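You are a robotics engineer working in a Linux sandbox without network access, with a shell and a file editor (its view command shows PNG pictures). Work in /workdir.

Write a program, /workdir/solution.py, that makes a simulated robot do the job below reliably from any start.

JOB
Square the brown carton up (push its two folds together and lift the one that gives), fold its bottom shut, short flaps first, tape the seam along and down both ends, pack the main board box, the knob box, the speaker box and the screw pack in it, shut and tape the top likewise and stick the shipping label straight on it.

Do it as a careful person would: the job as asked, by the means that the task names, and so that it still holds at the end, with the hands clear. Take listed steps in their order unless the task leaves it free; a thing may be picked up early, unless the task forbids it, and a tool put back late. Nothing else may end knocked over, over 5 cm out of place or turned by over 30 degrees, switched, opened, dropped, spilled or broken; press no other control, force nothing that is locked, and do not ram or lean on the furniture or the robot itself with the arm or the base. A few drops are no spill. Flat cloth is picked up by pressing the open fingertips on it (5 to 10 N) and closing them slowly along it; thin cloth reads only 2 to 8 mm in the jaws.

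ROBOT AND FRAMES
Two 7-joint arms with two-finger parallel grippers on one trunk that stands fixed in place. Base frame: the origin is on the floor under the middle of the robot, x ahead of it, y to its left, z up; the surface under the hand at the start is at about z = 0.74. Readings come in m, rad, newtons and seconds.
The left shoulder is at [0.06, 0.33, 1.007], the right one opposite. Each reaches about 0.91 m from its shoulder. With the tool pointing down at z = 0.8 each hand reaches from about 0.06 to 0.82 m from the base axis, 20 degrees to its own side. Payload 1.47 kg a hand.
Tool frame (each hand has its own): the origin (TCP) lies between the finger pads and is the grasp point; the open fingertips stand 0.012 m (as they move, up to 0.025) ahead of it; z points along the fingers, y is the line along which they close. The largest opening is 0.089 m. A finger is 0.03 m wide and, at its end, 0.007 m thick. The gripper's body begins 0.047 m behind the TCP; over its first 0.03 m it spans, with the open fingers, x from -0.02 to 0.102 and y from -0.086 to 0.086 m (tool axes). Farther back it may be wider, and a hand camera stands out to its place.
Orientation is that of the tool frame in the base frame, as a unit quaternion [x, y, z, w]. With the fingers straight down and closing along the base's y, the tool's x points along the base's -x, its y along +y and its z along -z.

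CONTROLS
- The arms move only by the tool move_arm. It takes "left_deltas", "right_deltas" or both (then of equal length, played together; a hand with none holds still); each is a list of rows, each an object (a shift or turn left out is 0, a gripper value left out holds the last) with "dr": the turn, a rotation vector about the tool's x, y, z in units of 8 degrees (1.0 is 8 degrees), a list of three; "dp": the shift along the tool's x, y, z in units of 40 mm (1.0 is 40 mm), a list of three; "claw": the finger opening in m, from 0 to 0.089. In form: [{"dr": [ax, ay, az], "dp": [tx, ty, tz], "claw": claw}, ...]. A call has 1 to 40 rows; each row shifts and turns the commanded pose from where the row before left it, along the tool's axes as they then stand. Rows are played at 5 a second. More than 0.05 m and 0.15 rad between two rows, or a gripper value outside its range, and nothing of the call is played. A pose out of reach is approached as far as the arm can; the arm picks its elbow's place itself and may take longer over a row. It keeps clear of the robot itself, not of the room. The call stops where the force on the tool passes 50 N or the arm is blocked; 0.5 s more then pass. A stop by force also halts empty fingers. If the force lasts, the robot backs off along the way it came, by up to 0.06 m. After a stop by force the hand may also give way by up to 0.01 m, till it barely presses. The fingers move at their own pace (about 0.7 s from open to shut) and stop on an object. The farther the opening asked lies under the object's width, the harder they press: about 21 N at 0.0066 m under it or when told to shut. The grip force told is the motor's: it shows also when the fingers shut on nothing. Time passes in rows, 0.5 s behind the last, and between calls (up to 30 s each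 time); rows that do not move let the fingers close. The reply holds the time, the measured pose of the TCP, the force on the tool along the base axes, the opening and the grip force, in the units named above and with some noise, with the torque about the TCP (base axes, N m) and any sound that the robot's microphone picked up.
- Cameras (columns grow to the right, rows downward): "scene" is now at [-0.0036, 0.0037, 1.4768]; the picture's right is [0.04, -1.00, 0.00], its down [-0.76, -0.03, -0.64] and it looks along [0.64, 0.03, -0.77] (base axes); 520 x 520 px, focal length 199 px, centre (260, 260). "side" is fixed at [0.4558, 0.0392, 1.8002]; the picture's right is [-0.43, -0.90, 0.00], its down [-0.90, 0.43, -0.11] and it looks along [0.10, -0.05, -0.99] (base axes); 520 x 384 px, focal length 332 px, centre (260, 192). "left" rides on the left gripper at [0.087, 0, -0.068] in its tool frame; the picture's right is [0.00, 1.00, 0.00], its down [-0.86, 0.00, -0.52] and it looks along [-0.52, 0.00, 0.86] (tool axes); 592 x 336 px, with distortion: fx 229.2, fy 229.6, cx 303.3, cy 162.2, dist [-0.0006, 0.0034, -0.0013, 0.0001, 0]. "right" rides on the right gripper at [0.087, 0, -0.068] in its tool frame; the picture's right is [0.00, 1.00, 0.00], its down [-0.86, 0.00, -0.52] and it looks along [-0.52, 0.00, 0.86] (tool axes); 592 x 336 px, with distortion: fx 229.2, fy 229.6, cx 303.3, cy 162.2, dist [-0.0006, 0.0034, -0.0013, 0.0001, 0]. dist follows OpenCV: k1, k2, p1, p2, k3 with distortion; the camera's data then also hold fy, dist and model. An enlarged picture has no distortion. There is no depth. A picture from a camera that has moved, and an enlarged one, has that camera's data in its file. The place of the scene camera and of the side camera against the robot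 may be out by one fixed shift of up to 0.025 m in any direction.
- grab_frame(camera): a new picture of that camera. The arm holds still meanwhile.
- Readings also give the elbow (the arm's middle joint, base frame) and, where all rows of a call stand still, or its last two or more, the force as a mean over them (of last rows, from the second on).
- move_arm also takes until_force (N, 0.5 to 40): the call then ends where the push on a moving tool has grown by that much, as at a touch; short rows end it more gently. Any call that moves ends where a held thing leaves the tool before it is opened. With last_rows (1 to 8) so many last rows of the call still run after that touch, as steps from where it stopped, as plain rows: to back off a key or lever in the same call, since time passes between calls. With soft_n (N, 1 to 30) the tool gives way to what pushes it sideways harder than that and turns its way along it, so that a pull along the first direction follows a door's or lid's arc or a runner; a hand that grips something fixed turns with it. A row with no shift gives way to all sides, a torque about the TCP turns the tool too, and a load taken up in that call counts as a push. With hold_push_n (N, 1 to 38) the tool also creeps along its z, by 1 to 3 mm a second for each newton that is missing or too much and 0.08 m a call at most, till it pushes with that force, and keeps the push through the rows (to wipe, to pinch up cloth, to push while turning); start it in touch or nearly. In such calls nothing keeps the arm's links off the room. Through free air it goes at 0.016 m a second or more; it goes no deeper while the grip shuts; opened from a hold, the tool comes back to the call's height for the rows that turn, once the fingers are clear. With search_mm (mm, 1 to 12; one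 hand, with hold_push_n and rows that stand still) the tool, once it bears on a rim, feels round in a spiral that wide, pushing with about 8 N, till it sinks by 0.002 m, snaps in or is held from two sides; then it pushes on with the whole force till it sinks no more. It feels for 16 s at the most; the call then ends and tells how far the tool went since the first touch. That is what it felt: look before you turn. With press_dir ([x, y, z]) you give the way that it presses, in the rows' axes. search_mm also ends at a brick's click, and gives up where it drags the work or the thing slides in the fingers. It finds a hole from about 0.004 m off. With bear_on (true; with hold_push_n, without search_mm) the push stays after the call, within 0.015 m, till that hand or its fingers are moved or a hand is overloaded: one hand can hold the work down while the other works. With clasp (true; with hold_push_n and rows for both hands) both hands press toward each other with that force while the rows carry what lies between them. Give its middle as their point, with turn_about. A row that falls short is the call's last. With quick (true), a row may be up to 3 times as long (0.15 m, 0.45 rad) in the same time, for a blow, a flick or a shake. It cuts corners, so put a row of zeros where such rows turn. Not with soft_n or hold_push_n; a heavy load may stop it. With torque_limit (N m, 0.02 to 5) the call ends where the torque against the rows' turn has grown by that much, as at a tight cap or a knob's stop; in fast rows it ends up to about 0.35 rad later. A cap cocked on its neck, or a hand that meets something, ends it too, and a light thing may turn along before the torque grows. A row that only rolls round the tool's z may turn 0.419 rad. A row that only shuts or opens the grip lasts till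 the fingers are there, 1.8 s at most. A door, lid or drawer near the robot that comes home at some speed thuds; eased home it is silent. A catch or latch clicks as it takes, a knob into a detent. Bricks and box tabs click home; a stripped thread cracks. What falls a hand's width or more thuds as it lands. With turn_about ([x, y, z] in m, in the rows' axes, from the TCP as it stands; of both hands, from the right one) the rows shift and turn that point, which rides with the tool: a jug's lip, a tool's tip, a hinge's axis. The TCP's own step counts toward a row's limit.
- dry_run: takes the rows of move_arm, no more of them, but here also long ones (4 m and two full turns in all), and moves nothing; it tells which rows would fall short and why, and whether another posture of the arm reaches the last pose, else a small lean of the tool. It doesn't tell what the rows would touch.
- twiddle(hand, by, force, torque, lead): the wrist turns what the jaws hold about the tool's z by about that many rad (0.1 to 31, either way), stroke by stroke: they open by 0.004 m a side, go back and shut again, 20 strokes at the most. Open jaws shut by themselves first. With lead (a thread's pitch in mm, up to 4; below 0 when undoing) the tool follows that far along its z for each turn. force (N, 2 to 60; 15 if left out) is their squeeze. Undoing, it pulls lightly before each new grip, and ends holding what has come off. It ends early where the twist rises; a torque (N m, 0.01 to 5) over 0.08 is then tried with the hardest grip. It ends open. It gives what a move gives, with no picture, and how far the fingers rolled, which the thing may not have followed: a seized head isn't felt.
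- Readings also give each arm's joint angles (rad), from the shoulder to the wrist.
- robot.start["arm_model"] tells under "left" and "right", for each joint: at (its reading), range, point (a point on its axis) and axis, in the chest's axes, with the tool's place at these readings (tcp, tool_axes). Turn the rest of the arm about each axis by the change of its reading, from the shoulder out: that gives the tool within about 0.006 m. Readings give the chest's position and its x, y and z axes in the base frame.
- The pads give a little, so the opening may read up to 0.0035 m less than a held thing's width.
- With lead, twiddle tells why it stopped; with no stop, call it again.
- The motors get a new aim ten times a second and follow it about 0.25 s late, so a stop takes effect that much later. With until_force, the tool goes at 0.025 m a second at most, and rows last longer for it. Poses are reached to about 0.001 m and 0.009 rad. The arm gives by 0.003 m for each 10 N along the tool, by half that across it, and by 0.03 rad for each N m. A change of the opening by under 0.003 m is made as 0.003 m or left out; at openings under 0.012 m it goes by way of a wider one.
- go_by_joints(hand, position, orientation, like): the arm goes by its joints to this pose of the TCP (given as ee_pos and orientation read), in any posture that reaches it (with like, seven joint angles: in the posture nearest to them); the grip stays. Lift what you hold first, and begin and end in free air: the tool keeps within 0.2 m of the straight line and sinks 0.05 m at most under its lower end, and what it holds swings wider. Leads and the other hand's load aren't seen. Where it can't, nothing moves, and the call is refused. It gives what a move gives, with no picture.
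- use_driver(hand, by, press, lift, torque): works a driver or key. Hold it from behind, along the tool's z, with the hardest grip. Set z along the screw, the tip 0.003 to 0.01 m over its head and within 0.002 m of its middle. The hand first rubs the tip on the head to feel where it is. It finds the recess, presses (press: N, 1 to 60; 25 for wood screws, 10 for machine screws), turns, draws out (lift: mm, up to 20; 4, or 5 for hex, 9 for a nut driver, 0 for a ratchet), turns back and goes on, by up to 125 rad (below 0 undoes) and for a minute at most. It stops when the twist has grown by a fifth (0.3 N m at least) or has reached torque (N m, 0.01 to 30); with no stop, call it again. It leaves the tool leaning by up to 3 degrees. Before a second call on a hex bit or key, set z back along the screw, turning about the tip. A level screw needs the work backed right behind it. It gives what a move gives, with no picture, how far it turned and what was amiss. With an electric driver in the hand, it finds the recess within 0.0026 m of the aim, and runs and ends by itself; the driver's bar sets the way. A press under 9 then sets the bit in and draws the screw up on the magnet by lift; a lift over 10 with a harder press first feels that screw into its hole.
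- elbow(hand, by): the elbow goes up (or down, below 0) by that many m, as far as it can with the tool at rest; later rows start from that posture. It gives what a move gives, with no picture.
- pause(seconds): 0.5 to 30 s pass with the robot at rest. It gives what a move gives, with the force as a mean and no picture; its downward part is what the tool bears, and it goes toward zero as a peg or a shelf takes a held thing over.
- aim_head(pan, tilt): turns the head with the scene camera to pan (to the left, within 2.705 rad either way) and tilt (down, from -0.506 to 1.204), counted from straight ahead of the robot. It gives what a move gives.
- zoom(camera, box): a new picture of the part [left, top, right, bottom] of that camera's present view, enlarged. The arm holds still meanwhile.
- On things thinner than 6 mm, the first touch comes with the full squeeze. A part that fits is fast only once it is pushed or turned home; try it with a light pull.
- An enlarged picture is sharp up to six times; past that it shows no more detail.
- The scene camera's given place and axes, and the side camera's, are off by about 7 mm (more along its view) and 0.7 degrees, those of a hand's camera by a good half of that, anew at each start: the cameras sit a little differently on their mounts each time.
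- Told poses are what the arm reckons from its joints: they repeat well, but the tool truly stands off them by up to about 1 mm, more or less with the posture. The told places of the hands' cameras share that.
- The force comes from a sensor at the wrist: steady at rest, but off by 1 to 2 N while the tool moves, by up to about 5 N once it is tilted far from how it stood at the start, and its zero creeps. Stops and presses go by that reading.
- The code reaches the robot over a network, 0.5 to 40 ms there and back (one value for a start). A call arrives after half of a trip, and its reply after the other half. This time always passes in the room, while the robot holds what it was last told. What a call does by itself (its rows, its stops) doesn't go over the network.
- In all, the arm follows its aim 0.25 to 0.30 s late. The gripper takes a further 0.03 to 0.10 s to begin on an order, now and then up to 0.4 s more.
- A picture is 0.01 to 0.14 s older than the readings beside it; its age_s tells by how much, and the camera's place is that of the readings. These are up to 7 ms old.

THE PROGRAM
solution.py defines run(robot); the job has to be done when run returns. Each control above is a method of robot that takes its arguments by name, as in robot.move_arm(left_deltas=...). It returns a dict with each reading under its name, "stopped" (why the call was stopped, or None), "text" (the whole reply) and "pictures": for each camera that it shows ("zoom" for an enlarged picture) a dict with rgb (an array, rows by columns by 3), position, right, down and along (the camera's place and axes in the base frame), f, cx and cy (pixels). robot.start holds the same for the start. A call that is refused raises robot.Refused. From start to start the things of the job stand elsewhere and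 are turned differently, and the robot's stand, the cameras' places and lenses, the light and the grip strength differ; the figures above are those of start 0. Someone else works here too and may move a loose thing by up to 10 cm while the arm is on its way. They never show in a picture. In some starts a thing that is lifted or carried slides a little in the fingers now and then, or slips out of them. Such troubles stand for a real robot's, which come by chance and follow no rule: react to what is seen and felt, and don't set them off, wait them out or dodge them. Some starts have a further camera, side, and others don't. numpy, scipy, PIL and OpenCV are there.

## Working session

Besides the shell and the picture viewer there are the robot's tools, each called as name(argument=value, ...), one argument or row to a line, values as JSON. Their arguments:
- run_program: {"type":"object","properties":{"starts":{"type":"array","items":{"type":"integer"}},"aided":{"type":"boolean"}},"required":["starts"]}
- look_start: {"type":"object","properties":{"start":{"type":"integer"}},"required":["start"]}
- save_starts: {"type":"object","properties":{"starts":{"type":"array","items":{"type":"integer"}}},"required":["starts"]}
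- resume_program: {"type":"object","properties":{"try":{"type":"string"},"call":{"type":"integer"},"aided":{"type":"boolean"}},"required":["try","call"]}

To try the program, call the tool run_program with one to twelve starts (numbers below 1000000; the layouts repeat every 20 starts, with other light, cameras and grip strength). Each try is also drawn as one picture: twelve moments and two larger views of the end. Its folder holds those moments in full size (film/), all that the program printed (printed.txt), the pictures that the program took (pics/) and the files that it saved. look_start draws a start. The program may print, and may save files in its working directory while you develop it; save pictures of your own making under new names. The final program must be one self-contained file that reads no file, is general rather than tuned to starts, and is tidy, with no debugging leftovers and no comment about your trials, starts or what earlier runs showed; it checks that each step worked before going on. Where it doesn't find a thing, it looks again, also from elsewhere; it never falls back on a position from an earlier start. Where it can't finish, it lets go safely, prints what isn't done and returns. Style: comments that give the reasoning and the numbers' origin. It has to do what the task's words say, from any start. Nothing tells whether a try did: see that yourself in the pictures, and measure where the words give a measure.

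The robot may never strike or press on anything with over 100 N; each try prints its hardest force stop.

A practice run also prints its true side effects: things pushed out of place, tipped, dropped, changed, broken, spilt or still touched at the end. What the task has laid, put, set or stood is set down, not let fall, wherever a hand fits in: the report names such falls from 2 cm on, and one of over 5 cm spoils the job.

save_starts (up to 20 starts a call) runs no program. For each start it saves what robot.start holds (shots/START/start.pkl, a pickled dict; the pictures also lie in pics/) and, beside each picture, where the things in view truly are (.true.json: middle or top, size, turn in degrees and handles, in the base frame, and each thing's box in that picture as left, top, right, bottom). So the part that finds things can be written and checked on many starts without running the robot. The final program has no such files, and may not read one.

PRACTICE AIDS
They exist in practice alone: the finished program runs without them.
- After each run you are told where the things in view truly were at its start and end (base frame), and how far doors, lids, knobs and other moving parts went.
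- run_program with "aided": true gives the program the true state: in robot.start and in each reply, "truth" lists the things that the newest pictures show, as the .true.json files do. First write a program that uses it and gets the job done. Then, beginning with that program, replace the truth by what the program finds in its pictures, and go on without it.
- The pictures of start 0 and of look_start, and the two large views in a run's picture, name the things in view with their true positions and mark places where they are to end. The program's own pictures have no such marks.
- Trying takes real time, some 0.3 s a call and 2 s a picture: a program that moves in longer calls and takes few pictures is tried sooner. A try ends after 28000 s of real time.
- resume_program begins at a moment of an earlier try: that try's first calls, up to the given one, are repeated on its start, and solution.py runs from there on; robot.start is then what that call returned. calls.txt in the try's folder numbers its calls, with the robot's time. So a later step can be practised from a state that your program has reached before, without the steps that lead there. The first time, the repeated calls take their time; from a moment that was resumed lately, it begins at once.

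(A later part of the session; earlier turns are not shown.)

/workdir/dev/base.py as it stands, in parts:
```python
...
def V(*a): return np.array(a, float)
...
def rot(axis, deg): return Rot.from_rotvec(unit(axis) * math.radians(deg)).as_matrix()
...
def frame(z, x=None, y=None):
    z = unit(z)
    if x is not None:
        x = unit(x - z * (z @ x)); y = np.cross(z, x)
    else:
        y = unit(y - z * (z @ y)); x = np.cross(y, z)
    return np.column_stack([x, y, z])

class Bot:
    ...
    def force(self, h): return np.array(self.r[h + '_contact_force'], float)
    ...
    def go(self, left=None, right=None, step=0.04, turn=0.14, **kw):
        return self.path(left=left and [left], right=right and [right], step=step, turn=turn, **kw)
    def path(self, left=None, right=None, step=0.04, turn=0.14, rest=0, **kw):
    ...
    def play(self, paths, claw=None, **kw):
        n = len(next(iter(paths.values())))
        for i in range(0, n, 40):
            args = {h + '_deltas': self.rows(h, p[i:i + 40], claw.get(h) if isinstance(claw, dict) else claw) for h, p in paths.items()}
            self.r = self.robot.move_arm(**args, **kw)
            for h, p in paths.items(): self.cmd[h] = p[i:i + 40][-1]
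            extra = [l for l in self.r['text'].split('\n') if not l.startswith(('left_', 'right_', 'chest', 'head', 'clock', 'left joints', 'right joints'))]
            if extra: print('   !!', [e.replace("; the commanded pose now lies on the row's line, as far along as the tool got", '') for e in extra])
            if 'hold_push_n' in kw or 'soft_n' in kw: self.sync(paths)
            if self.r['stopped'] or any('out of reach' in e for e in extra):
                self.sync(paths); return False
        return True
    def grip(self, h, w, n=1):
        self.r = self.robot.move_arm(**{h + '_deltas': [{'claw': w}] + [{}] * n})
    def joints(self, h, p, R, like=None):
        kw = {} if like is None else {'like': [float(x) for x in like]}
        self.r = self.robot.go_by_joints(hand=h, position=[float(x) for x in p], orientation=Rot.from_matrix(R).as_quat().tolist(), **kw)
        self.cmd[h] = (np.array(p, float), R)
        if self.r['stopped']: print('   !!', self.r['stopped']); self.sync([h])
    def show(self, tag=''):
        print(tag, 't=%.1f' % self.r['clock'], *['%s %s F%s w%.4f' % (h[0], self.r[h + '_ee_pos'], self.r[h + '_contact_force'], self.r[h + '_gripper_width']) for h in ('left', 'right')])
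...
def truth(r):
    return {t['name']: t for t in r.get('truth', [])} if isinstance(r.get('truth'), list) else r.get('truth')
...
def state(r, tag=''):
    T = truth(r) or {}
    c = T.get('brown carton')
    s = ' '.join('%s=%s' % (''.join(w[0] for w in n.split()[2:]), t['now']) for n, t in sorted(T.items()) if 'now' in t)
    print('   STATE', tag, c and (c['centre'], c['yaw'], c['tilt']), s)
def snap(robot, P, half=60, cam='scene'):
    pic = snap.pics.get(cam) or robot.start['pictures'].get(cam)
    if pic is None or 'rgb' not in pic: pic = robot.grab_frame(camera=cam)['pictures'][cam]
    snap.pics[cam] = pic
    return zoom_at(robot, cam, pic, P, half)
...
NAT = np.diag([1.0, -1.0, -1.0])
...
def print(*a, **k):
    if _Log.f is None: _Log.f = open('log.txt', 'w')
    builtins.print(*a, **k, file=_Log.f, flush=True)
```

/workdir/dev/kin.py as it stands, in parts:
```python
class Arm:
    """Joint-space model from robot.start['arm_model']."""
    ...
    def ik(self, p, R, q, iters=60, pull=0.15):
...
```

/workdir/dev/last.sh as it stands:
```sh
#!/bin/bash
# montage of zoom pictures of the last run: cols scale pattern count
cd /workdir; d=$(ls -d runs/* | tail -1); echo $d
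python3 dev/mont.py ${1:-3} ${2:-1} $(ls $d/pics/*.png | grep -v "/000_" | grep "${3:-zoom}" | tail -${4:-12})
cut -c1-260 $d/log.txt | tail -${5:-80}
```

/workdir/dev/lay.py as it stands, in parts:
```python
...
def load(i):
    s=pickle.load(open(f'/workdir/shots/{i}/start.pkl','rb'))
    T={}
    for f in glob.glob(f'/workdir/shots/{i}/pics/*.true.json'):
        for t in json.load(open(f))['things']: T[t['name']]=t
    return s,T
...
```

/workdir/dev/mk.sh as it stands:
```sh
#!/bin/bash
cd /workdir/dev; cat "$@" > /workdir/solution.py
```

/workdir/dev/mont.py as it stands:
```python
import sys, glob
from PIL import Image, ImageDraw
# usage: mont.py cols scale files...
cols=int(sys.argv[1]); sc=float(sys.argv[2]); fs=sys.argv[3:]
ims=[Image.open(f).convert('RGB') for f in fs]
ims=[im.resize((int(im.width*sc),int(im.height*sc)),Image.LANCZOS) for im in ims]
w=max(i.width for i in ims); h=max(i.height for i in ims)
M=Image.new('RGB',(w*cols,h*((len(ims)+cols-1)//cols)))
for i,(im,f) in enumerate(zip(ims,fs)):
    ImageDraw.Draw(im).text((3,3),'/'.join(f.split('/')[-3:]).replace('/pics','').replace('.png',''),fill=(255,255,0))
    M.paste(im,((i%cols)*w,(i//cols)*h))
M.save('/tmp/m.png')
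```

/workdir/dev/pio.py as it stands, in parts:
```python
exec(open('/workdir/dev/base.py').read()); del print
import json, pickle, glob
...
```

View /tmp/m.png

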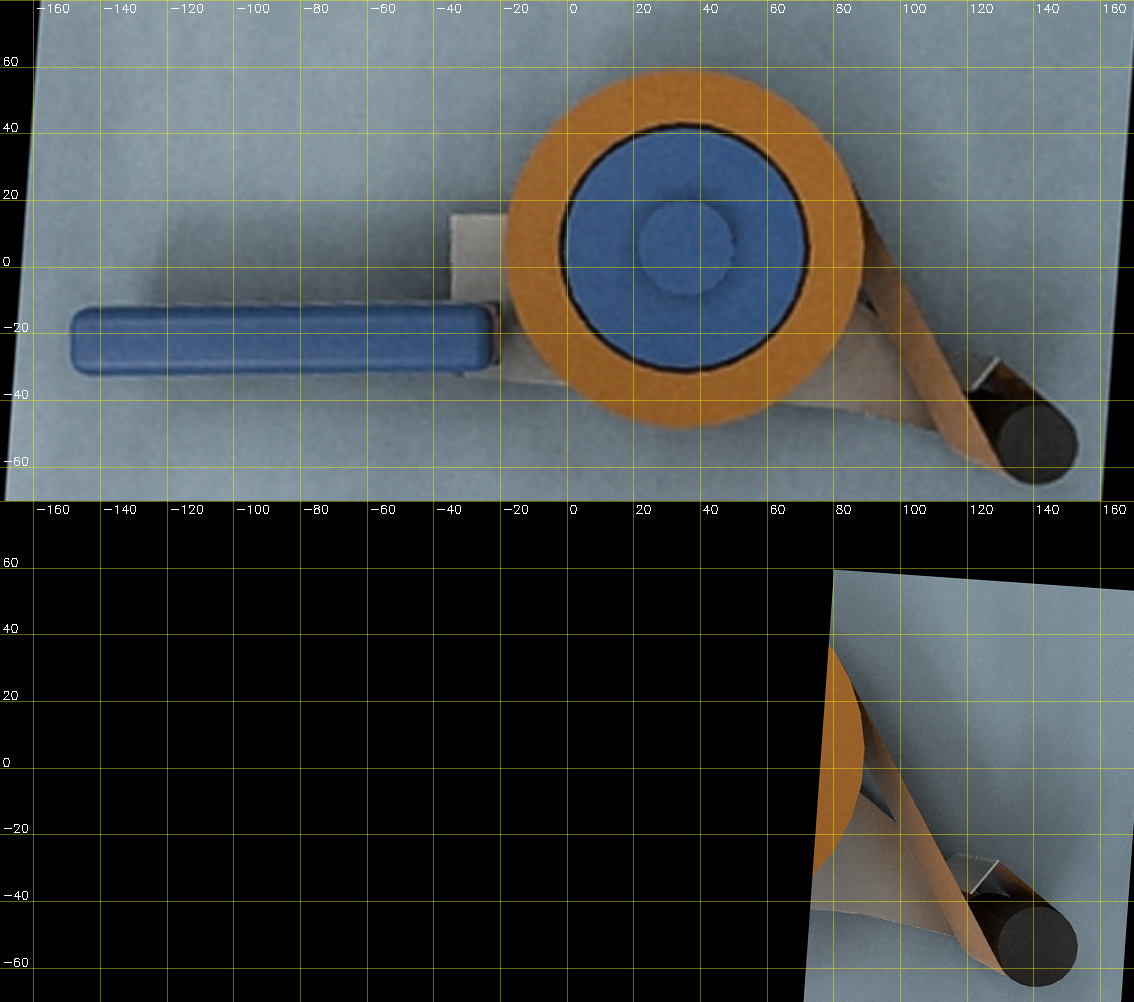

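```bash
cd /workdir/dev
cat > e5.py <<'EOF'
TABLE = 0.74
def tipped(point, R, local):
    return (point - R @ V(*local), R)
def cs(deg): return math.cos(math.radians(deg)), math.sin(math.radians(deg))
def run(robot):
    b = Bot(robot); b.show()
    r = robot.grab_frame(camera='scene'); snap.pics['scene'] = r['pictures']['scene']
    T = truth(r); c = T['brown carton']; state(r)
    o = V(c['centre'][0], c['centre'][1], 0.74); ex = rot(Z, c['yaw'] + 90) @ X; m = np.cross(Z, ex)
    c0 = o + Z * 0.093 + m * 0.008
    b.go(left=(b.cmd['left'][0] + m * 0.03 + Z * 0.03, None), right=(b.cmd['right'][0] + Z * 0.1, None))
    b.go(left=(b.cmd['left'][0] + Z * 0.1, None))
    def hand(side, c, m, th, out, beta=50):
        cb, sb = cs(beta)
        R = rot(m, th) @ frame(-Z * cb - side * m * sb, x=side * m)
        return tipped(c + side * m * (0.115 + out), R, (-0.015, 0, 0.021))
    th0 = -50
    def both(c, m, th, out): return dict(left=hand(1, c, m, th, out), right=hand(-1, c, m, th, out))
    b.go(**both(c0 + Z * 0.1, m, th0, 0.04), claw=0.06)
    b.go(**both(c0, m, th0, 0.02)); snap(robot, c0, 80)
    for out in (0.006, 0.003, 0.001, -0.001, -0.003):
        b.go(**both(c0, m, th0, out), step=0.003, rest=2); b.show('out %g' % out); state(b.r)
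        if b.force('left') @ m > 6: break
    c1 = V(0.45, -0.17, TABLE + 0.138); dy = 35
    b.go(**both(c0 + Z * 0.03, m, th0, out), step=0.01, rest=2); b.show('lifted'); state(b.r)
    W = []
    for t in np.linspace(0, 1, 13):
        a = 90 * t; ca, sa = cs(a)
        c = c0 + (c1 - c0) * t; c[2] = TABLE + 0.025 + 0.093 * ca + 0.138 * sa
        W.append(both(c, rot(Z, dy * t) @ m, th0 + a, out))
    for part in (W[:7], W[7:]):
        b.path(left=[w['left'] for w in part], right=[w['right'] for w in part], step=0.01, turn=0.07, rest=2); b.show('turn'); state(snap(robot, c0, 80))
    m = rot(Z, dy) @ m
    for dz in (0.01, 0.004, 0.001, -0.001):
        b.go(**both(c1 + Z * dz, m, th0 + 90, out), step=0.004, rest=2); b.show('dz %g' % dz); state(b.r)
    b.go(**both(c1, m, th0 + 90, 0.03), step=0.004, rest=2); b.show('free'); r = snap(robot, c0, 80); state(r)
    print(r['text'])
    print(r['truth'])
EOF
./mk.sh base.py kin.py e5.py; tail -3 ../runs/009_start10/calls.txt
```

```text
53 137.8 s pause
54 146.1 s move_arm
55 146.1 s zoom
```

resume_program(
  try="009_start10",
  call=54,
  aided=true,
)

```text
start 10: the program ran to its end; ended at 180 s after 21 calls; force stops 0; side effects: none; picture: runs/010_start10/film.png
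truly, at the start (base frame, m): brown carton middle [0.445, -0.116, 0.742], turned -88.0 degrees; main board box middle [0.423, 0.09, 0.753], turned 17.0 degrees; brown carton inside top [0.403, -0.117, 0.833], turned -88.0 degrees; knob box middle [0.45, 0.229, 0.754], turned 26.0 degrees; speaker box middle [0.584, 0.296, 0.755], turned 97.0 degrees; screw pack middle [0.566, 0.136, 0.756], turned -119.0 degrees; shipping label middle [0.676, 0.129, 0.815], turned -84.0 degrees; brown carton left wall middle [0.444, -0.091, 0.749], turned to 2.0 degrees (shut 90.0, open 0.0); brown carton left bottom flap middle [0.354, -0.094, 0.749], turned to 0.0 degrees (shut 90.0, open 0.0); brown carton front bottom flap middle [0.351, -0.119, 0.742], turned to 0.0 degrees (shut 90.0, open 0.0); brown carton left top flap middle [0.534, -0.087, 0.749], turned to 0.0 degrees (shut 90.0, open 0.0); brown carton front top flap middle [0.539, -0.112, 0.742], turned to 0.0 degrees (shut 90.0, open 0.0); brown carton back wall middle [0.452, -0.295, 0.752], turned to 178.0 degrees (shut 90.0, open 0.0); brown carton back bottom flap middle [0.358, -0.299, 0.752], turned to 0.0 degrees (shut 90.0, open 0.0); brown carton back top flap middle [0.546, -0.292, 0.752], turned to 0.0 degrees (shut 90.0, open 0.0); label feeder middle [0.702, 0.131, 0.777], turned -84.0 degrees
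truly, at the end (base frame, m): brown carton middle [0.375, -0.227, 0.879], turned -52.0 degrees; main board box middle [0.424, 0.083, 0.753], turned 17.0 degrees; brown carton inside top [0.448, -0.17, 0.921], turned -52.0 degrees; knob box middle [0.45, 0.229, 0.754], turned 26.0 degrees; speaker box middle [0.584, 0.296, 0.755], turned 97.0 degrees; screw pack middle [0.566, 0.136, 0.756], turned -119.0 degrees; shipping label middle [0.676, 0.129, 0.815], turned -84.0 degrees; brown carton right wall middle [0.521, -0.264, 0.879], turned to 88.7 degrees (shut 90.0, open 0.0); brown carton left wall middle [0.377, -0.079, 0.879], turned to 88.7 degrees (shut 90.0, open 0.0); brown carton right top flap middle [0.52, -0.264, 0.789], turned to 0.0 degrees (shut 90.0, open 0.0); brown carton left bottom flap middle [0.377, -0.079, 0.969], turned to 0.0 degrees (shut 90.0, open 0.0); brown carton right bottom flap middle [0.52, -0.264, 0.969], turned to -0.0 degrees (shut 90.0, open 0.0); brown carton left top flap middle [0.377, -0.079, 0.789], turned to 0.0 degrees (shut 90.0, open 0.0); brown carton back wall middle [0.522, -0.117, 0.879], turned to 91.3 degrees (shut 90.0, open 0.0); brown carton back top flap middle [0.522, -0.117, 0.785], turned to 0.7 degrees (shut 90.0, open 0.0); brown carton back bottom flap middle [0.522, -0.117, 0.973], turned to 0.1 degrees (shut 90.0, open 0.0)
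truly, parts that move: brown carton left wall turns from 90 (shut) to 0 (open) degrees: 2 at the start, 2 to 135 on the way, 88.7 at the end; brown carton left bottom flap turns from 90 (shut) to 0 (open) degrees: 0 at the start, 0 to 0 on the way, 0 at the end; brown carton front bottom flap turns from 90 (shut) to 0 (open) degrees: 0 at the start, 0 to 0 on the way, 0 at the end; brown carton left top flap turns from 90 (shut) to 0 (open) degrees: 0 at the start, 0 to 0 on the way, 0 at the end; brown carton front top flap turns from 90 (shut) to 0 (open) degrees: 0 at the start, 0 to 0.6 on the way, 0.5 at the end; brown carton back wall turns from 90 (shut) to 0 (open) degrees: 178 at the start, 45 to 178 on the way, 91.3 at the end; brown carton back bottom flap turns from 90 (shut) to 0 (open) degrees: 0 at the start, 0 to 0.1 on the way, 0.1 at the end; brown carton back top flap turns from 90 (shut) to 0 (open) degrees: 0 at the start, 0 to 0.8 on the way, 0.7 at the end
```

```bash
cd /workdir; dev/last.sh 4 0.7 zoom 4
```

```text
runs/010_start10
 t=146.1 l [0.4449, -0.0889, 0.7625] F[-0.3, -0.2, -0.4] w0.0000 r [0.4609, -0.5104, 0.8192] F[-0.1, -0.3, -0.1] w0.0000
   STATE  ([0.456, -0.264, 0.742], -88.0, 0) bw=84.9 fbf=-0.0 ftf=0.5 lbf=0.0 ltf=0.0 lw=95.1 rbf=-0.0 rtf=0.0 rw=95.1
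out 0.006 t=155.0 l [0.4497, -0.1093, 0.8357] F[-0.2, -0.1, -0.7] w0.0599 r [0.4589, -0.4031, 0.8347] F[-0.1, -0.5, -0.3] w0.0605
   STATE  ([0.456, -0.264, 0.742], -88.0, 0) bbf=0.1 btf=0.1 bw=85.4 fbf=-0.0 lbf=0.0 ltf=0.0 lw=94.6 rbf=-0.0 rtf=0.0 rw=94.6
out 0.003 t=156.3 l [0.4495, -0.1123, 0.8358] F[-0.3, 0.2, -0.6] w0.0605 r [0.4589, -0.4004, 0.8348] F[-0.5, -1.4, 0.3] w0.0605
   STATE  ([0.455, -0.258, 0.742], -88.0, 0) bbf=0.1 btf=0.1 bw=89.6 fbf=0.0 lbf=0.0 ltf=0.0 lw=90.4 rbf=-0.0 rtf=0.0 rw=90.4
out 0.001 t=157.5 l [0.4496, -0.1128, 0.8358] F[-0.6, 3.6, 0.1] w0.0605 r [0.4587, -0.4005, 0.8348] F[0.1, -4.3, -0.5] w0.0605
   STATE  ([0.455, -0.258, 0.742], -88.0, 0) bbf=0.1 btf=0.1 bw=89.8 fbf=0.0 lbf=0.0 ltf=0.0 lw=90.2 rbf=-0.0 rtf=0.0 rw=90.2
out -0.001 t=158.6 l [0.4501, -0.1134, 0.8355] F[-1.0, 7.5, 0.5] w0.0608 r [0.4586, -0.4009, 0.8347] F[0.3, -8.0, 0.3] w0.0608
   STATE  ([0.456, -0.258, 0.742], -88.0, 0) bbf=0.1 btf=0.1 bw=89.8 fbf=0.0 lbf=0.0 ltf=0.0 lw=90.2 rbf=-0.0 rtf=0.0 rw=90.2
lifted t=160.4 l [0.4506, -0.1129, 0.8638] F[-0.5, 6.7, -1.6] w0.0605 r [0.4587, -0.4007, 0.8645] F[0.0, -7.3, -0.8] w0.0605
   STATE  ([0.456, -0.258, 0.77], -88.0, 0) bbf=0.1 btf=0.1 bw=90.1 fbf=0.0 lbf=0.0 ltf=0.0 lw=89.9 rbf=-0.0 rtf=0.0 rw=89.9
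turn t=165.1 l [0.4054, -0.0782, 0.9301] F[-2.8, 7.3, -1.1] w0.0608 r [0.4999, -0.3498, 0.9314] F[2.8, -7.9, -1.0] w0.0608
   STATE  ([0.391, -0.236, 0.864], -71.0, 45) bbf=0.1 btf=0.1 bw=90.2 lbf=0.0 ltf=0.0 lw=89.8 rbf=-0.0 rtf=0.0 rw=89.8
turn t=169.7 l [0.3635, -0.0553, 0.9048] F[-6.7, 8.0, -0.6] w0.0589 r [0.5365, -0.2854, 0.9043] F[6.4, -8.4, 0.1] w0.0605
   STATE  ([0.376, -0.226, 0.903], -53.0, 91) bbf=0.1 bw=90.7 fbf=0.0 lbf=0.0 ltf=0.0 lw=89.3 rbf=-0.0 rtf=0.0 rw=89.3
dz 0.01 t=171.5 l [0.3637, -0.0549, 0.8901] F[-6.1, 7.5, -0.5] w0.0589 r [0.5365, -0.2852, 0.8894] F[5.7, -8.0, 0.0] w0.0605
   STATE  ([0.376, -0.226, 0.888], -53.0, 91) bbf=0.1 bw=90.6 fbf=0.0 lbf=0.0 ltf=0.0 lw=89.4 rbf=-0.0 rtf=0.0 rw=89.4
dz 0.004 t=172.8 l [0.3637, -0.055, 0.8844] F[-6.8, 7.4, 0.5] w0.0589 r [0.5368, -0.2851, 0.8842] F[6.3, -8.1, 0.0] w0.0605
   STATE  ([0.376, -0.226, 0.882], -53.0, 91) bbf=0.1 bw=90.8 fbf=0.0 lbf=0.0 ltf=0.0 lw=89.3 rbf=-0.0 rtf=0.0 rw=89.2
dz 0.001 t=174.0 l [0.3636, -0.0552, 0.8822] F[-7.4, 7.5, 2.0] w0.0596 r [0.5369, -0.2849, 0.8812] F[6.4, -8.0, 0.5] w0.0605
   STATE  ([0.376, -0.226, 0.879], -53.0, 90) bbf=0.1 bw=91.0 fbf=0.0 lbf=0.0 ltf=0.0 lw=89.0 rbf=-0.0 rtf=0.0 rw=89.0
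   !! ['stopped in row 3 (left hand): the held thing left the tool; the commanded pose is now the measured one']
dz -0.001 t=176.2 l [0.3634, -0.0551, 0.8796] F[-1.7, 1.9, -0.4] w0.0592 r [0.5367, -0.2858, 0.8808] F[1.0, -1.6, 0.6] w0.0592
   STATE  ([0.375, -0.227, 0.879], -52.0, 90) bbf=0.1 btf=0.8 bw=91.2 lbf=0.0 ltf=0.0 lw=88.8 rbf=-0.0 rtf=0.0 rw=88.8
free t=179.5 l [0.3489, -0.0333, 0.8796] F[-0.2, -0.4, -0.5] w0.0596 r [0.5519, -0.3057, 0.8782] F[-0.2, 0.0, -0.1] w0.0596
   STATE  ([0.375, -0.227, 0.879], -52.0, 90) bbf=0.1 btf=0.7 bw=91.3 lbf=0.0 ltf=0.0 lw=88.7 rbf=-0.0 rtf=0.0 rw=88.7
3.25 times; it has an f, cx and cy of its own
[{'name': 'brown carton', 'centre': [0.375, -0.227, 0.879], 'size': [0.23, 0.096, 0.004], 'yaw': -52.0, 'tilt': 90, 'foot_top_z': [0.831, 0.927]}, {'name': 'main board box', 'centre': [0.424, 0.083, 0.753], 'size': [0.052, 0.105, 0.026], 'yaw': 17.0, 'tilt': 0
```

View /tmp/m.png

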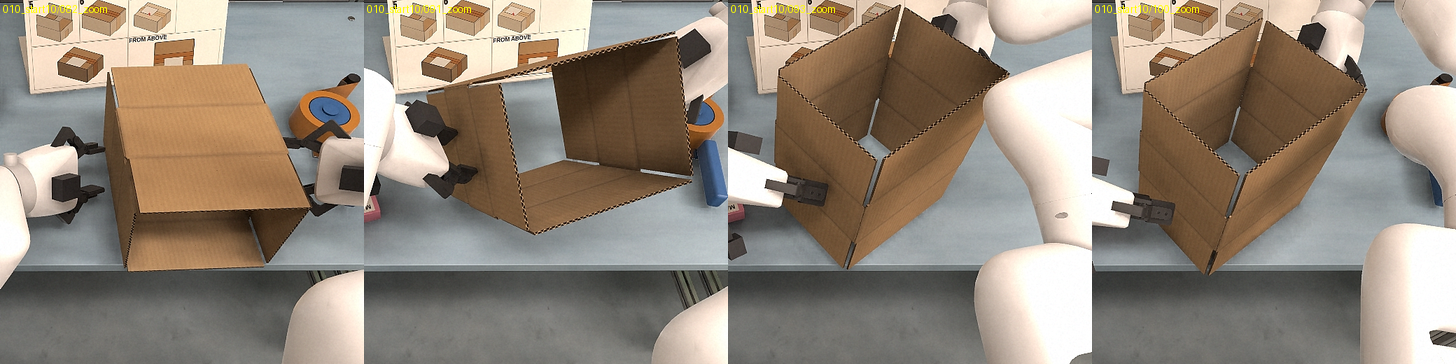

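```bash
cd /workdir/dev
cat > common.py <<'EOF'
TABLE = 0.74
def tipped(point, R, local):
    return (point - R @ V(*local), R)
def cs(deg): return math.cos(math.radians(deg)), math.sin(math.radians(deg))
def leaning(out, deg, x=None, y=None):
    c, s = cs(deg)
    return frame(-Z * c - out * s, x=x, y=y)
def jt(b): print('   J', b.r['left_joint angles'], b.r['right_joint angles'])
def begin(robot):
    b = Bot(robot); b.show(); jt(b)
    r = robot.grab_frame(camera='scene'); snap.pics['scene'] = r['pictures']['scene']; state(r)
    return b, truth(r)
def standing(T):
    c = T['brown carton']; m = rot(Z, c['yaw'] + 180) @ X
    if m[1] < 0: m = -m
    h = np.cross(m, Z); i = V(*T['brown carton inside']['top'])
    return V(i[0], i[1], c['centre'][2] + 0.048), m, h
EOF
cat > e6.py <<'EOF'
def run(robot):
    b, T = begin(robot)
    c, m, h = standing(T); print(c, m, h)
    def push(out, half, th, r=0.068, lean=None, gap=0.002):
        ct, st = cs(th)
        d = Z * ct - out * st; n = out * ct + Z * st
        lean = 40 - min(th, 90) * 0.25 if lean is None else lean
        R = leaning(out, lean, x=out)
        # the fingertips' edge nearest the flap
        e = min([V(-0.015, 0, 0.0243), V(0.015, 0, 0.0243)], key=lambda e: (R @ e) @ n)
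        mid = c + out * half + d * r + n * gap
        return (mid - R @ V(0, 0, 0.0243) - n * ((R @ (e - V(0, 0, 0.0243))) @ n), R)
    def sweep(a, z, **k):
        ths = np.linspace(a, z, 8)[1:]
        b.path(left=[push(m, 0.115, t) for t in ths], right=[push(-m, 0.115, t) for t in ths], step=0.01, rest=2)
    b.go(left=(b.cmd['left'][0] + m * 0.03 + Z * 0.05, None), right=(b.cmd['right'][0] - m * 0.03 + Z * 0.05, None), claw=0.0)
    b.go(left=push(m, 0.115, -20), right=push(-m, 0.115, -20)); jt(b)
    sweep(-20, 45); b.show('45'); state(b.r)
    sweep(45, 90); b.show('90'); state(snap(robot, c, 70))
    sweep(90, 0); b.show('0'); state(b.r)
    sweep(0, 120); b.show('120'); state(snap(robot, c, 70))
    sweep(120, 20); b.show('20'); state(b.r); state(robot.pause(seconds=10))
    sweep(20, 120); b.show('120'); state(robot.pause(seconds=10))
    sweep(120, 20); b.show('20'); state(b.r); state(robot.pause(seconds=10))
    sweep(20, 135); b.show('135'); state(robot.pause(seconds=20)); snap(robot, c, 70)
    sweep(135, 20); b.show('20'); state(b.r); state(robot.pause(seconds=10)); snap(robot, c, 70)
    jt(b)
EOF
./mk.sh base.py kin.py common.py e6.py; tail -1 ../runs/010_start10/calls.txt
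```

```text
75 179.5 s zoom
```

resume_program(
  try="010_start10",
  call=75,
  aided=true,
)

```text
start 10: the program ran to its end; ended at 282 s after 21 calls; force stops 0; side effects: none; picture: runs/011_start10/film.png
truly, at the start (base frame, m): brown carton middle [0.445, -0.116, 0.742], turned -88.0 degrees; main board box middle [0.423, 0.09, 0.753], turned 17.0 degrees; brown carton inside top [0.403, -0.117, 0.833], turned -88.0 degrees; knob box middle [0.45, 0.229, 0.754], turned 26.0 degrees; speaker box middle [0.584, 0.296, 0.755], turned 97.0 degrees; screw pack middle [0.566, 0.136, 0.756], turned -119.0 degrees; shipping label middle [0.676, 0.129, 0.815], turned -84.0 degrees; brown carton left wall middle [0.444, -0.091, 0.749], turned to 2.0 degrees (shut 90.0, open 0.0); brown carton left bottom flap middle [0.354, -0.094, 0.749], turned to 0.0 degrees (shut 90.0, open 0.0); brown carton front bottom flap middle [0.351, -0.119, 0.742], turned to 0.0 degrees (shut 90.0, open 0.0); brown carton left top flap middle [0.534, -0.087, 0.749], turned to 0.0 degrees (shut 90.0, open 0.0); brown carton front top flap middle [0.539, -0.112, 0.742], turned to 0.0 degrees (shut 90.0, open 0.0); brown carton back wall middle [0.452, -0.295, 0.752], turned to 178.0 degrees (shut 90.0, open 0.0); brown carton back bottom flap middle [0.358, -0.299, 0.752], turned to 0.0 degrees (shut 90.0, open 0.0); brown carton back top flap middle [0.546, -0.292, 0.752], turned to 0.0 degrees (shut 90.0, open 0.0); label feeder middle [0.702, 0.131, 0.777], turned -84.0 degrees
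truly, at the end (base frame, m): brown carton middle [0.372, -0.225, 0.879], turned -52.0 degrees; main board box middle [0.424, 0.083, 0.753], turned 17.0 degrees; brown carton inside top [0.445, -0.169, 0.921], turned -52.0 degrees; knob box middle [0.45, 0.229, 0.754], turned 26.0 degrees; speaker box middle [0.584, 0.296, 0.755], turned 97.0 degrees; screw pack middle [0.566, 0.136, 0.756], turned -119.0 degrees; shipping label middle [0.676, 0.129, 0.815], turned -84.0 degrees; brown carton left bottom flap middle [0.401, -0.114, 0.933], turned to 78.0 degrees (shut 90.0, open 0.0); brown carton right bottom flap middle [0.491, -0.227, 0.932], turned to 78.9 degrees (shut 90.0, open 0.0); brown carton right wall middle [0.518, -0.262, 0.879], turned to 88.9 degrees (shut 90.0, open 0.0); brown carton left wall middle [0.374, -0.078, 0.879], turned to 88.9 degrees (shut 90.0, open 0.0); brown carton back bottom flap middle [0.519, -0.115, 0.973], turned to 0.1 degrees (shut 90.0, open 0.0); brown carton front bottom flap middle [0.372, -0.225, 0.973], turned to 0.0 degrees (shut 90.0, open 0.0); brown carton back wall middle [0.519, -0.115, 0.879], turned to 91.1 degrees (shut 90.0, open 0.0); brown carton right top flap middle [0.518, -0.262, 0.789], turned to 0.0 degrees (shut 90.0, open 0.0); brown carton left top flap middle [0.374, -0.078, 0.789], turned to -0.0 degrees (shut 90.0, open 0.0)
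truly, parts that move: brown carton left wall turns from 90 (shut) to 0 (open) degrees: 2 at the start, 2 to 95.1 on the way, 88.9 at the end; brown carton left bottom flap turns from 90 (shut) to 0 (open) degrees: 0 at the start, 0 to 128.7 on the way, 78 at the end; brown carton front bottom flap turns from 90 (shut) to 0 (open) degrees: 0 at the start, 0 to 0 on the way, 0 at the end; brown carton left top flap turns from 90 (shut) to 0 (open) degrees: 0 at the start, 0 to 0 on the way, -0 at the end; brown carton front top flap turns from 90 (shut) to 0 (open) degrees: 0 at the start, 0 to 0.5 on the way, 0.5 at the end; brown carton back wall turns from 90 (shut) to 0 (open) degrees: 178 at the start, 84.9 to 178 on the way, 91.1 at the end; brown carton back bottom flap turns from 90 (shut) to 0 (open) degrees: 0 at the start, 0 to 0.1 on the way, 0.1 at the end; brown carton back top flap turns from 90 (shut) to 0 (open) degrees: 0 at the start, 0 to 0.8 on the way, 0.7 at the end
```

```bash
cd /workdir; dev/last.sh 4 0.7 zoom 4
```

```text
runs/011_start10
 t=179.5 l [0.3485, -0.0332, 0.8794] F[-0.2, -0.4, -0.5] w0.0596 r [0.5518, -0.3056, 0.8785] F[-0.2, 0.0, -0.1] w0.0596
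   J [-0.721, 1.7, 1.747, 2.637, 1.079, -0.859, 1.499] [-0.185, 1.311, 0.269, 0.422, 0.199, 2.393, 1.365]
   STATE  ([0.375, -0.227, 0.879], -52.0, 90) bbf=0.1 btf=0.7 bw=91.3 lbf=0.0 ltf=0.0 lw=88.7 rbf=-0.0 rtf=0.0 rw=88.7
[ 0.448 -0.17   0.927] [-0.6157  0.788   0.    ] [ 0.788   0.6157 -0.    ]
   !! ['right hand out of reach, approached as far as the arm can: row 1 (row 1: the arm is stretched; short by 0.03 m and 0.0 rad)']
   J [-0.365, 1.08, 2.033, 2.379, 1.463, -1.26, 1.351] [-0.251, 0.543, 0.068, 1.29, 0.483, 1.908, 0.745]
45 t=186.5 l [0.3959, -0.1046, 1.0022] F[-2.1, 2.4, 0.9] w0.0000 r [0.4999, -0.2364, 1.0021] F[2.3, -2.6, 0.9] w0.0000
   STATE  ([0.374, -0.225, 0.879], -52.0, 90) bbf=0.1 bw=90.8 fbf=0.0 lbf=43.7 ltf=0.0 lw=89.2 rbf=41.6 rtf=0.0 rw=89.2
90 t=188.9 l [0.4143, -0.1276, 0.9586] F[-0.3, -0.3, 3.9] w0.0000 r [0.4813, -0.2118, 0.9595] F[0.8, 0.1, 3.6] w0.0000
   STATE  ([0.374, -0.224, 0.879], -52.0, 90) bbf=0.1 bw=90.7 fbf=0.0 lbf=84.2 ltf=0.0 lw=89.3 rbf=82.7 rtf=0.0 rw=89.3
0 t=192.7 l [0.3591, -0.057, 1.0139] F[-0.1, -0.4, -0.3] w0.0000 r [0.5359, -0.2831, 1.0134] F[-0.2, 0.0, 0.1] w0.0000
   STATE  ([0.374, -0.224, 0.879], -52.0, 90) bbf=0.1 bw=90.7 fbf=0.0 lbf=42.3 ltf=0.0 lw=89.3 rbf=41.7 rtf=0.0 rw=89.3
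120 t=197.2 l [0.4126, -0.1254, 0.9298] F[-0.3, -0.2, 3.9] w0.0000 r [0.483, -0.214, 0.9293] F[0.6, 0.0, 3.9] w0.0000
   STATE  ([0.374, -0.225, 0.879], -52.0, 90) bbf=0.1 bw=90.8 fbf=0.0 lbf=112.9 ltf=0.0 lw=89.2 rbf=114.3 rtf=0.0 rw=89.2
20 t=201.6 l [0.3766, -0.0791, 1.0145] F[-0.2, -0.3, -0.1] w0.0000 r [0.5193, -0.2608, 1.0145] F[-0.2, -0.1, -0.2] w0.0000
   STATE  ([0.374, -0.225, 0.879], -52.0, 90) bbf=0.1 bw=90.8 fbf=0.0 lbf=58.7 ltf=0.0 lw=89.2 rbf=59.3 rtf=0.0 rw=89.2
   STATE  ([0.374, -0.225, 0.879], -52.0, 90) bbf=0.1 bw=90.8 fbf=0.0 lbf=58.7 ltf=0.0 lw=89.2 rbf=59.3 rtf=0.0 rw=89.2
120 t=216.4 l [0.4126, -0.1252, 0.9289] F[-0.9, -1.0, 3.5] w0.0000 r [0.4832, -0.2145, 0.9295] F[0.3, -0.1, 3.5] w0.0000
   STATE  ([0.373, -0.225, 0.879], -52.0, 90) bbf=0.1 bw=90.9 fbf=0.0 lbf=113.8 ltf=0.0 lw=89.1 rbf=114.5 rtf=0.0 rw=89.1
20 t=231.3 l [0.3771, -0.0793, 1.0153] F[-0.1, -0.4, -0.1] w0.0000 r [0.5192, -0.2614, 1.0148] F[-0.2, -0.2, -0.4] w0.0000
   STATE  ([0.373, -0.225, 0.879], -52.0, 90) bbf=0.1 bw=91.0 fbf=0.0 lbf=68.4 ltf=-0.0 lw=89.0 rbf=68.8 rtf=0.0 rw=89.0
   STATE  ([0.373, -0.225, 0.879], -52.0, 90) bbf=0.1 bw=91.0 fbf=0.0 lbf=68.4 ltf=-0.0 lw=89.0 rbf=68.8 rtf=0.0 rw=89.0
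135 t=246.2 l [0.4091, -0.1209, 0.9143] F[0.8, -2.0, 2.3] w0.0000 r [0.4861, -0.2184, 0.9144] F[-0.3, 1.0, 2.7] w0.0000
   STATE  ([0.373, -0.225, 0.879], -52.0, 90) bbf=0.1 bw=91.1 fbf=0.0 lbf=128.7 ltf=-0.0 lw=88.9 rbf=129.8 rtf=0.0 rw=88.9
20 t=271.1 l [0.3767, -0.079, 1.0152] F[-0.2, -0.6, -0.3] w0.0000 r [0.5193, -0.2606, 1.015] F[-0.1, 0.0, -0.4] w0.0000
   STATE  ([0.372, -0.225, 0.879], -52.0, 90) bbf=0.1 bw=91.1 fbf=0.0 lbf=78.0 ltf=-0.0 lw=88.9 rbf=78.9 rtf=0.0 rw=88.9
   STATE  ([0.372, -0.225, 0.879], -52.0, 90) bbf=0.1 bw=91.1 fbf=0.0 lbf=78.0 ltf=-0.0 lw=88.9 rbf=78.9 rtf=0.0 rw=88.9
   J [-0.187, 0.784, 1.756, 1.894, 1.871, -1.086, 0.986] [-0.126, 0.269, 0.047, 1.604, 0.428, 1.696, 0.794]
```

View /tmp/m.png

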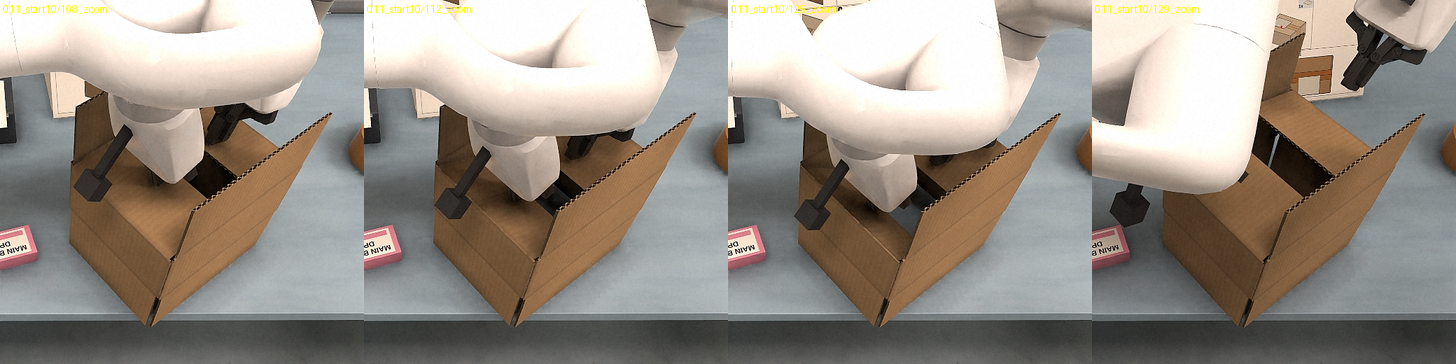

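```bash
cd /workdir/dev
python3 - <<'EOF'
s=open('/workdir/dev/base.py').read()
s=s.replace("""            self.r = self.robot.move_arm(**args, **kw)
""","""            before = self.r
            self.r = self.robot.move_arm(**args, **kw)
            if not self.r['stopped'] and 'out of reach' not in self.r['text']:
                import pickle
                with open('ik.pkl', 'ab') as f:
                    for h, p in paths.items(): pickle.dump((h, before[h + '_joint angles'], p[i:i + 40], self.r[h + '_joint angles']), f)
""")
open('/workdir/dev/base.py','w').write(s)
EOF
cat >> common.py <<'EOF'
def arms(robot):
    import pickle
    s = robot.start if 'arm_model' in robot.start else pickle.load(open('/workdir/shots/0/start.pkl', 'rb'))
    return {h: Arm(s['arm_model'][h], V(0, 0, 1.007)) for h in ('left', 'right')}
def posture(b, A, h, pose, j7=None):
    best = None
    for s7 in ((-2, 0, 2) if j7 is None else (j7,)):
        for s5 in (-1, 0, 1):
            q, e = A[h].ik(*pose, V(0, 0, 0, 1.5, s5, 1.5, s7))
            cost = e * 100 + abs(q[4]) + 0.2 * abs(q[6]) + (q[5] < 0) * 2
            if best is None or cost < best[0]: best = cost, q, e
    print('   posture', h, best[1], best[2])
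    b.joints(h, *pose, like=best[1]); jt(b)
EOF
cat > e7.py <<'EOF'
def run(robot):
    b, T = begin(robot); A = arms(robot)
    c, m, h = standing(T); print(c, m, h)
    def push(out, half, th, r=0.07, lean=None, gap=0.002, along=0):
        ct, st = cs(th)
        d = Z * ct - out * st; n = out * ct + Z * st
        lean = 25 if lean is None else lean
        R = leaning(out, lean, x=out)
        e = min([V(-0.015, 0, 0.0243), V(0.015, 0, 0.0243)], key=lambda e: (R @ e) @ n)
        mid = c + out * half + d * r + n * gap + along * m
        return (mid - R @ V(0, 0, 0.0243) - n * ((R @ (e - V(0, 0, 0.0243))) @ n), R)
    def sweep(a, z, **k):
        ths = np.linspace(a, z, 8)[1:]
        b.path(left=[push(h, 0.092, t, along=0.0) for t in ths], right=[push(-h, 0.092, t, along=-0.0) for t in ths], step=0.01, rest=2)
    b.go(left=(b.cmd['left'][0] + Z * 0.08 + Y * 0.1, None), right=(b.cmd['right'][0] + Z * 0.08 - Y * 0.08 - X * 0.08, None))
    p, R = push(h, 0.092, -20); posture(b, A, 'left', (p + Z * 0.08, R))
    p, R = push(-h, 0.092, -20); posture(b, A, 'right', (p + Z * 0.08, R))
    b.go(left=push(h, 0.092, -20), right=push(-h, 0.092, -20)); jt(b)
    sweep(-20, 45); b.show('45'); state(b.r)
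    sweep(45, 88); b.show('88'); state(snap(robot, c, 70)); jt(b)
    sweep(88, 92); b.show('92'); state(b.r)
    sweep(92, 95); b.show('95'); state(robot.pause(seconds=10))
    sweep(95, 20); b.show('20'); state(b.r)
    b.go(left=(b.cmd['left'][0] + Z * 0.06, None), right=(b.cmd['right'][0] + Z * 0.06 - Y * 0.15, None))
    R = leaning(m, 25, x=m)
    spot = c + m * 0.075
    posture(b, A, 'left', tipped(spot + Z * 0.12, R, (0.015, 0, 0.022)))
    b.go(left=tipped(spot + Z * 0.06, R, (0.015, 0, 0.022)), claw=0.089)
    state(snap(robot, c, 70))
    for z, w in ((0.04, 0.08), (0.025, 0.065), (0.012, 0.055), (0.006, 0.055), (0.003, 0.055), (0.0, 0.055), (-0.002, 0.055)):
        b.go(left=tipped(spot + Z * z, R, (0.015, 0, 0.022)), claw=w, step=0.005, rest=2); b.show('z %g' % z); state(b.r)
        if b.force('left')[2] > 17: break
    state(snap(robot, c, 70))
    g = V(0.581, -0.57, 0.769); Rg = rot(Z, -13)
    Rh = Rg @ NAT; p = g + Rg @ V(-0.045, -0.022, 0.003)
    posture(b, A, 'right', (p + Z * 0.15, Rh))
    b.go(right=(p + Z * 0.05, Rh), claw=0.05); b.go(right=(p, Rh), step=0.01, rest=2); b.show('at gun')
    robot.grab_frame(camera='right')
    b.grip('right', 0.0, 3); b.show('gripped')
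    robot.grab_frame(camera='right')
    b.go(right=(p + Z * 0.1, Rh), step=0.015, rest=3); b.show('lifted'); print(b.r['right_torque'], b.r['right_gripper_force'])
    r = robot.grab_frame(camera='right'); print(truth(r).get('blue tape gun'))
EOF
./mk.sh base.py kin.py common.py e7.py; tail -1 ../runs/011_start10/calls.txt
```

```text
96 281.6 s zoom
```

resume_program(
  try="011_start10",
  call=96,
  aided=true,
)

```text
start 10: the program crashed; ended at 283 s after 3 calls; force stops 0; side effects: none; picture: runs/012_start10/film.png
truly, at the start (base frame, m): brown carton middle [0.445, -0.116, 0.742], turned -88.0 degrees; main board box middle [0.423, 0.09, 0.753], turned 17.0 degrees; brown carton inside top [0.403, -0.117, 0.833], turned -88.0 degrees; knob box middle [0.45, 0.229, 0.754], turned 26.0 degrees; speaker box middle [0.584, 0.296, 0.755], turned 97.0 degrees; screw pack middle [0.566, 0.136, 0.756], turned -119.0 degrees; shipping label middle [0.676, 0.129, 0.815], turned -84.0 degrees; brown carton left wall middle [0.444, -0.091, 0.749], turned to 2.0 degrees (shut 90.0, open 0.0); brown carton left bottom flap middle [0.354, -0.094, 0.749], turned to 0.0 degrees (shut 90.0, open 0.0); brown carton front bottom flap middle [0.351, -0.119, 0.742], turned to 0.0 degrees (shut 90.0, open 0.0); brown carton left top flap middle [0.534, -0.087, 0.749], turned to 0.0 degrees (shut 90.0, open 0.0); brown carton front top flap middle [0.539, -0.112, 0.742], turned to 0.0 degrees (shut 90.0, open 0.0); brown carton back wall middle [0.452, -0.295, 0.752], turned to 178.0 degrees (shut 90.0, open 0.0); brown carton back bottom flap middle [0.358, -0.299, 0.752], turned to 0.0 degrees (shut 90.0, open 0.0); brown carton back top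 flap middle [0.546, -0.292, 0.752], turned to 0.0 degrees (shut 90.0, open 0.0); label feeder middle [0.702, 0.131, 0.777], turned -84.0 degrees
truly, at the end (base frame, m): brown carton middle [0.372, -0.225, 0.879], turned -52.0 degrees; main board box middle [0.424, 0.083, 0.753], turned 17.0 degrees; brown carton inside top [0.445, -0.169, 0.921], turned -52.0 degrees; knob box middle [0.45, 0.229, 0.754], turned 26.0 degrees; speaker box middle [0.584, 0.296, 0.755], turned 97.0 degrees; screw pack middle [0.566, 0.136, 0.756], turned -119.0 degrees; shipping label middle [0.676, 0.129, 0.815], turned -84.0 degrees; brown carton front bottom flap middle [0.372, -0.225, 0.973], turned to 0.0 degrees (shut 90.0, open 0.0); brown carton right bottom flap middle [0.491, -0.227, 0.932], turned to 78.9 degrees (shut 90.0, open 0.0); brown carton left bottom flap middle [0.401, -0.114, 0.933], turned to 78.0 degrees (shut 90.0, open 0.0); brown carton back bottom flap middle [0.519, -0.115, 0.973], turned to 0.1 degrees (shut 90.0, open 0.0); brown carton left wall middle [0.374, -0.078, 0.879], turned to 88.9 degrees (shut 90.0, open 0.0); brown carton right wall middle [0.518, -0.262, 0.879], turned to 88.9 degrees (shut 90.0, open 0.0); brown carton back wall middle [0.519, -0.115, 0.879], turned to 91.1 degrees (shut 90.0, open 0.0); brown carton left top flap middle [0.374, -0.078, 0.789], turned to -0.0 degrees (shut 90.0, open 0.0); brown carton right top flap middle [0.518, -0.262, 0.789], turned to 0.0 degrees (shut 90.0, open 0.0)
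truly, parts that move: brown carton left wall turns from 90 (shut) to 0 (open) degrees: 2 at the start, 2 to 89.3 on the way, 88.9 at the end; brown carton left bottom flap turns from 90 (shut) to 0 (open) degrees: 0 at the start, 0 to 128.7 on the way, 78 at the end; brown carton front bottom flap turns from 90 (shut) to 0 (open) degrees: 0 at the start, 0 to 0 on the way, 0 at the end; brown carton left top flap turns from 90 (shut) to 0 (open) degrees: 0 at the start, 0 to 0 on the way, -0 at the end; brown carton front top flap turns from 90 (shut) to 0 (open) degrees: 0 at the start, 0 to 0 on the way, 0 at the end; brown carton back wall turns from 90 (shut) to 0 (open) degrees: 178 at the start, 90.7 to 178 on the way, 91.1 at the end; brown carton back bottom flap turns from 90 (shut) to 0 (open) degrees: 0 at the start, 0 to 0.1 on the way, 0.1 at the end; brown carton back top flap turns from 90 (shut) to 0 (open) degrees: 0 at the start, 0 to 0.7 on the way, 0.7 at the end
Traceback (most recent call last):
  File "solution.py", line 197, in run
    p, R = push(h, 0.092, -20); posture(b, A, 'left', (p + Z * 0.08, R))
                                ~~~~~~~^^^^^^^^^^^^^^^^^^^^^^^^^^^^^^^^^
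  File "solution.py", line 181, in posture
    b.joints(h, *pose, like=best[1]); jt(b)
    ~~~~~~~~^^^^^^^^^^^^^^^^^^^^^^^^
  File "solution.py", line 78, in joints
    self.r = self.robot.go_by_joints(hand=h, position=[float(x) for x in p], orientation=Rot.from_matrix(R).as_quat().tolist(), **kw)
             ~~~~~~~~~~~~~~~~~~~~~~~^^^^^^^^^^^^^^^^^^^^^^^^^^^^^^^^^^^^^^^^^^^^^^^^^^^^^^^^^^^^^^^^^^^^^^^^^^^^^^^^^^^^^^^^^^^^^^^^^
Refused: it found no way there; nothing moved
```

```bash
cd /workdir; dev/last.sh 3 0.7 "zoom\|right" 6
```

```text
runs/012_start10
 t=281.6 l [0.3766, -0.0788, 1.0149] F[-0.2, -0.5, -0.3] w0.0000 r [0.5192, -0.2605, 1.0151] F[-0.2, 0.2, -0.4] w0.0000
   J [-0.187, 0.784, 1.754, 1.894, 1.871, -1.086, 0.984] [-0.126, 0.269, 0.047, 1.604, 0.428, 1.696, 0.794]
   STATE  ([0.372, -0.225, 0.879], -52.0, 90) bbf=0.1 bw=91.1 fbf=0.0 lbf=78.0 ltf=-0.0 lw=88.9 rbf=78.9 rtf=0.0 rw=88.9
[ 0.445 -0.169  0.927] [-0.6157  0.788   0.    ] [ 0.788   0.6157 -0.    ]
   posture left [ 0.4243  0.9836  0.5862  0.3324 -0.0633  1.9639  1.4572] 0.037667024548267716
```

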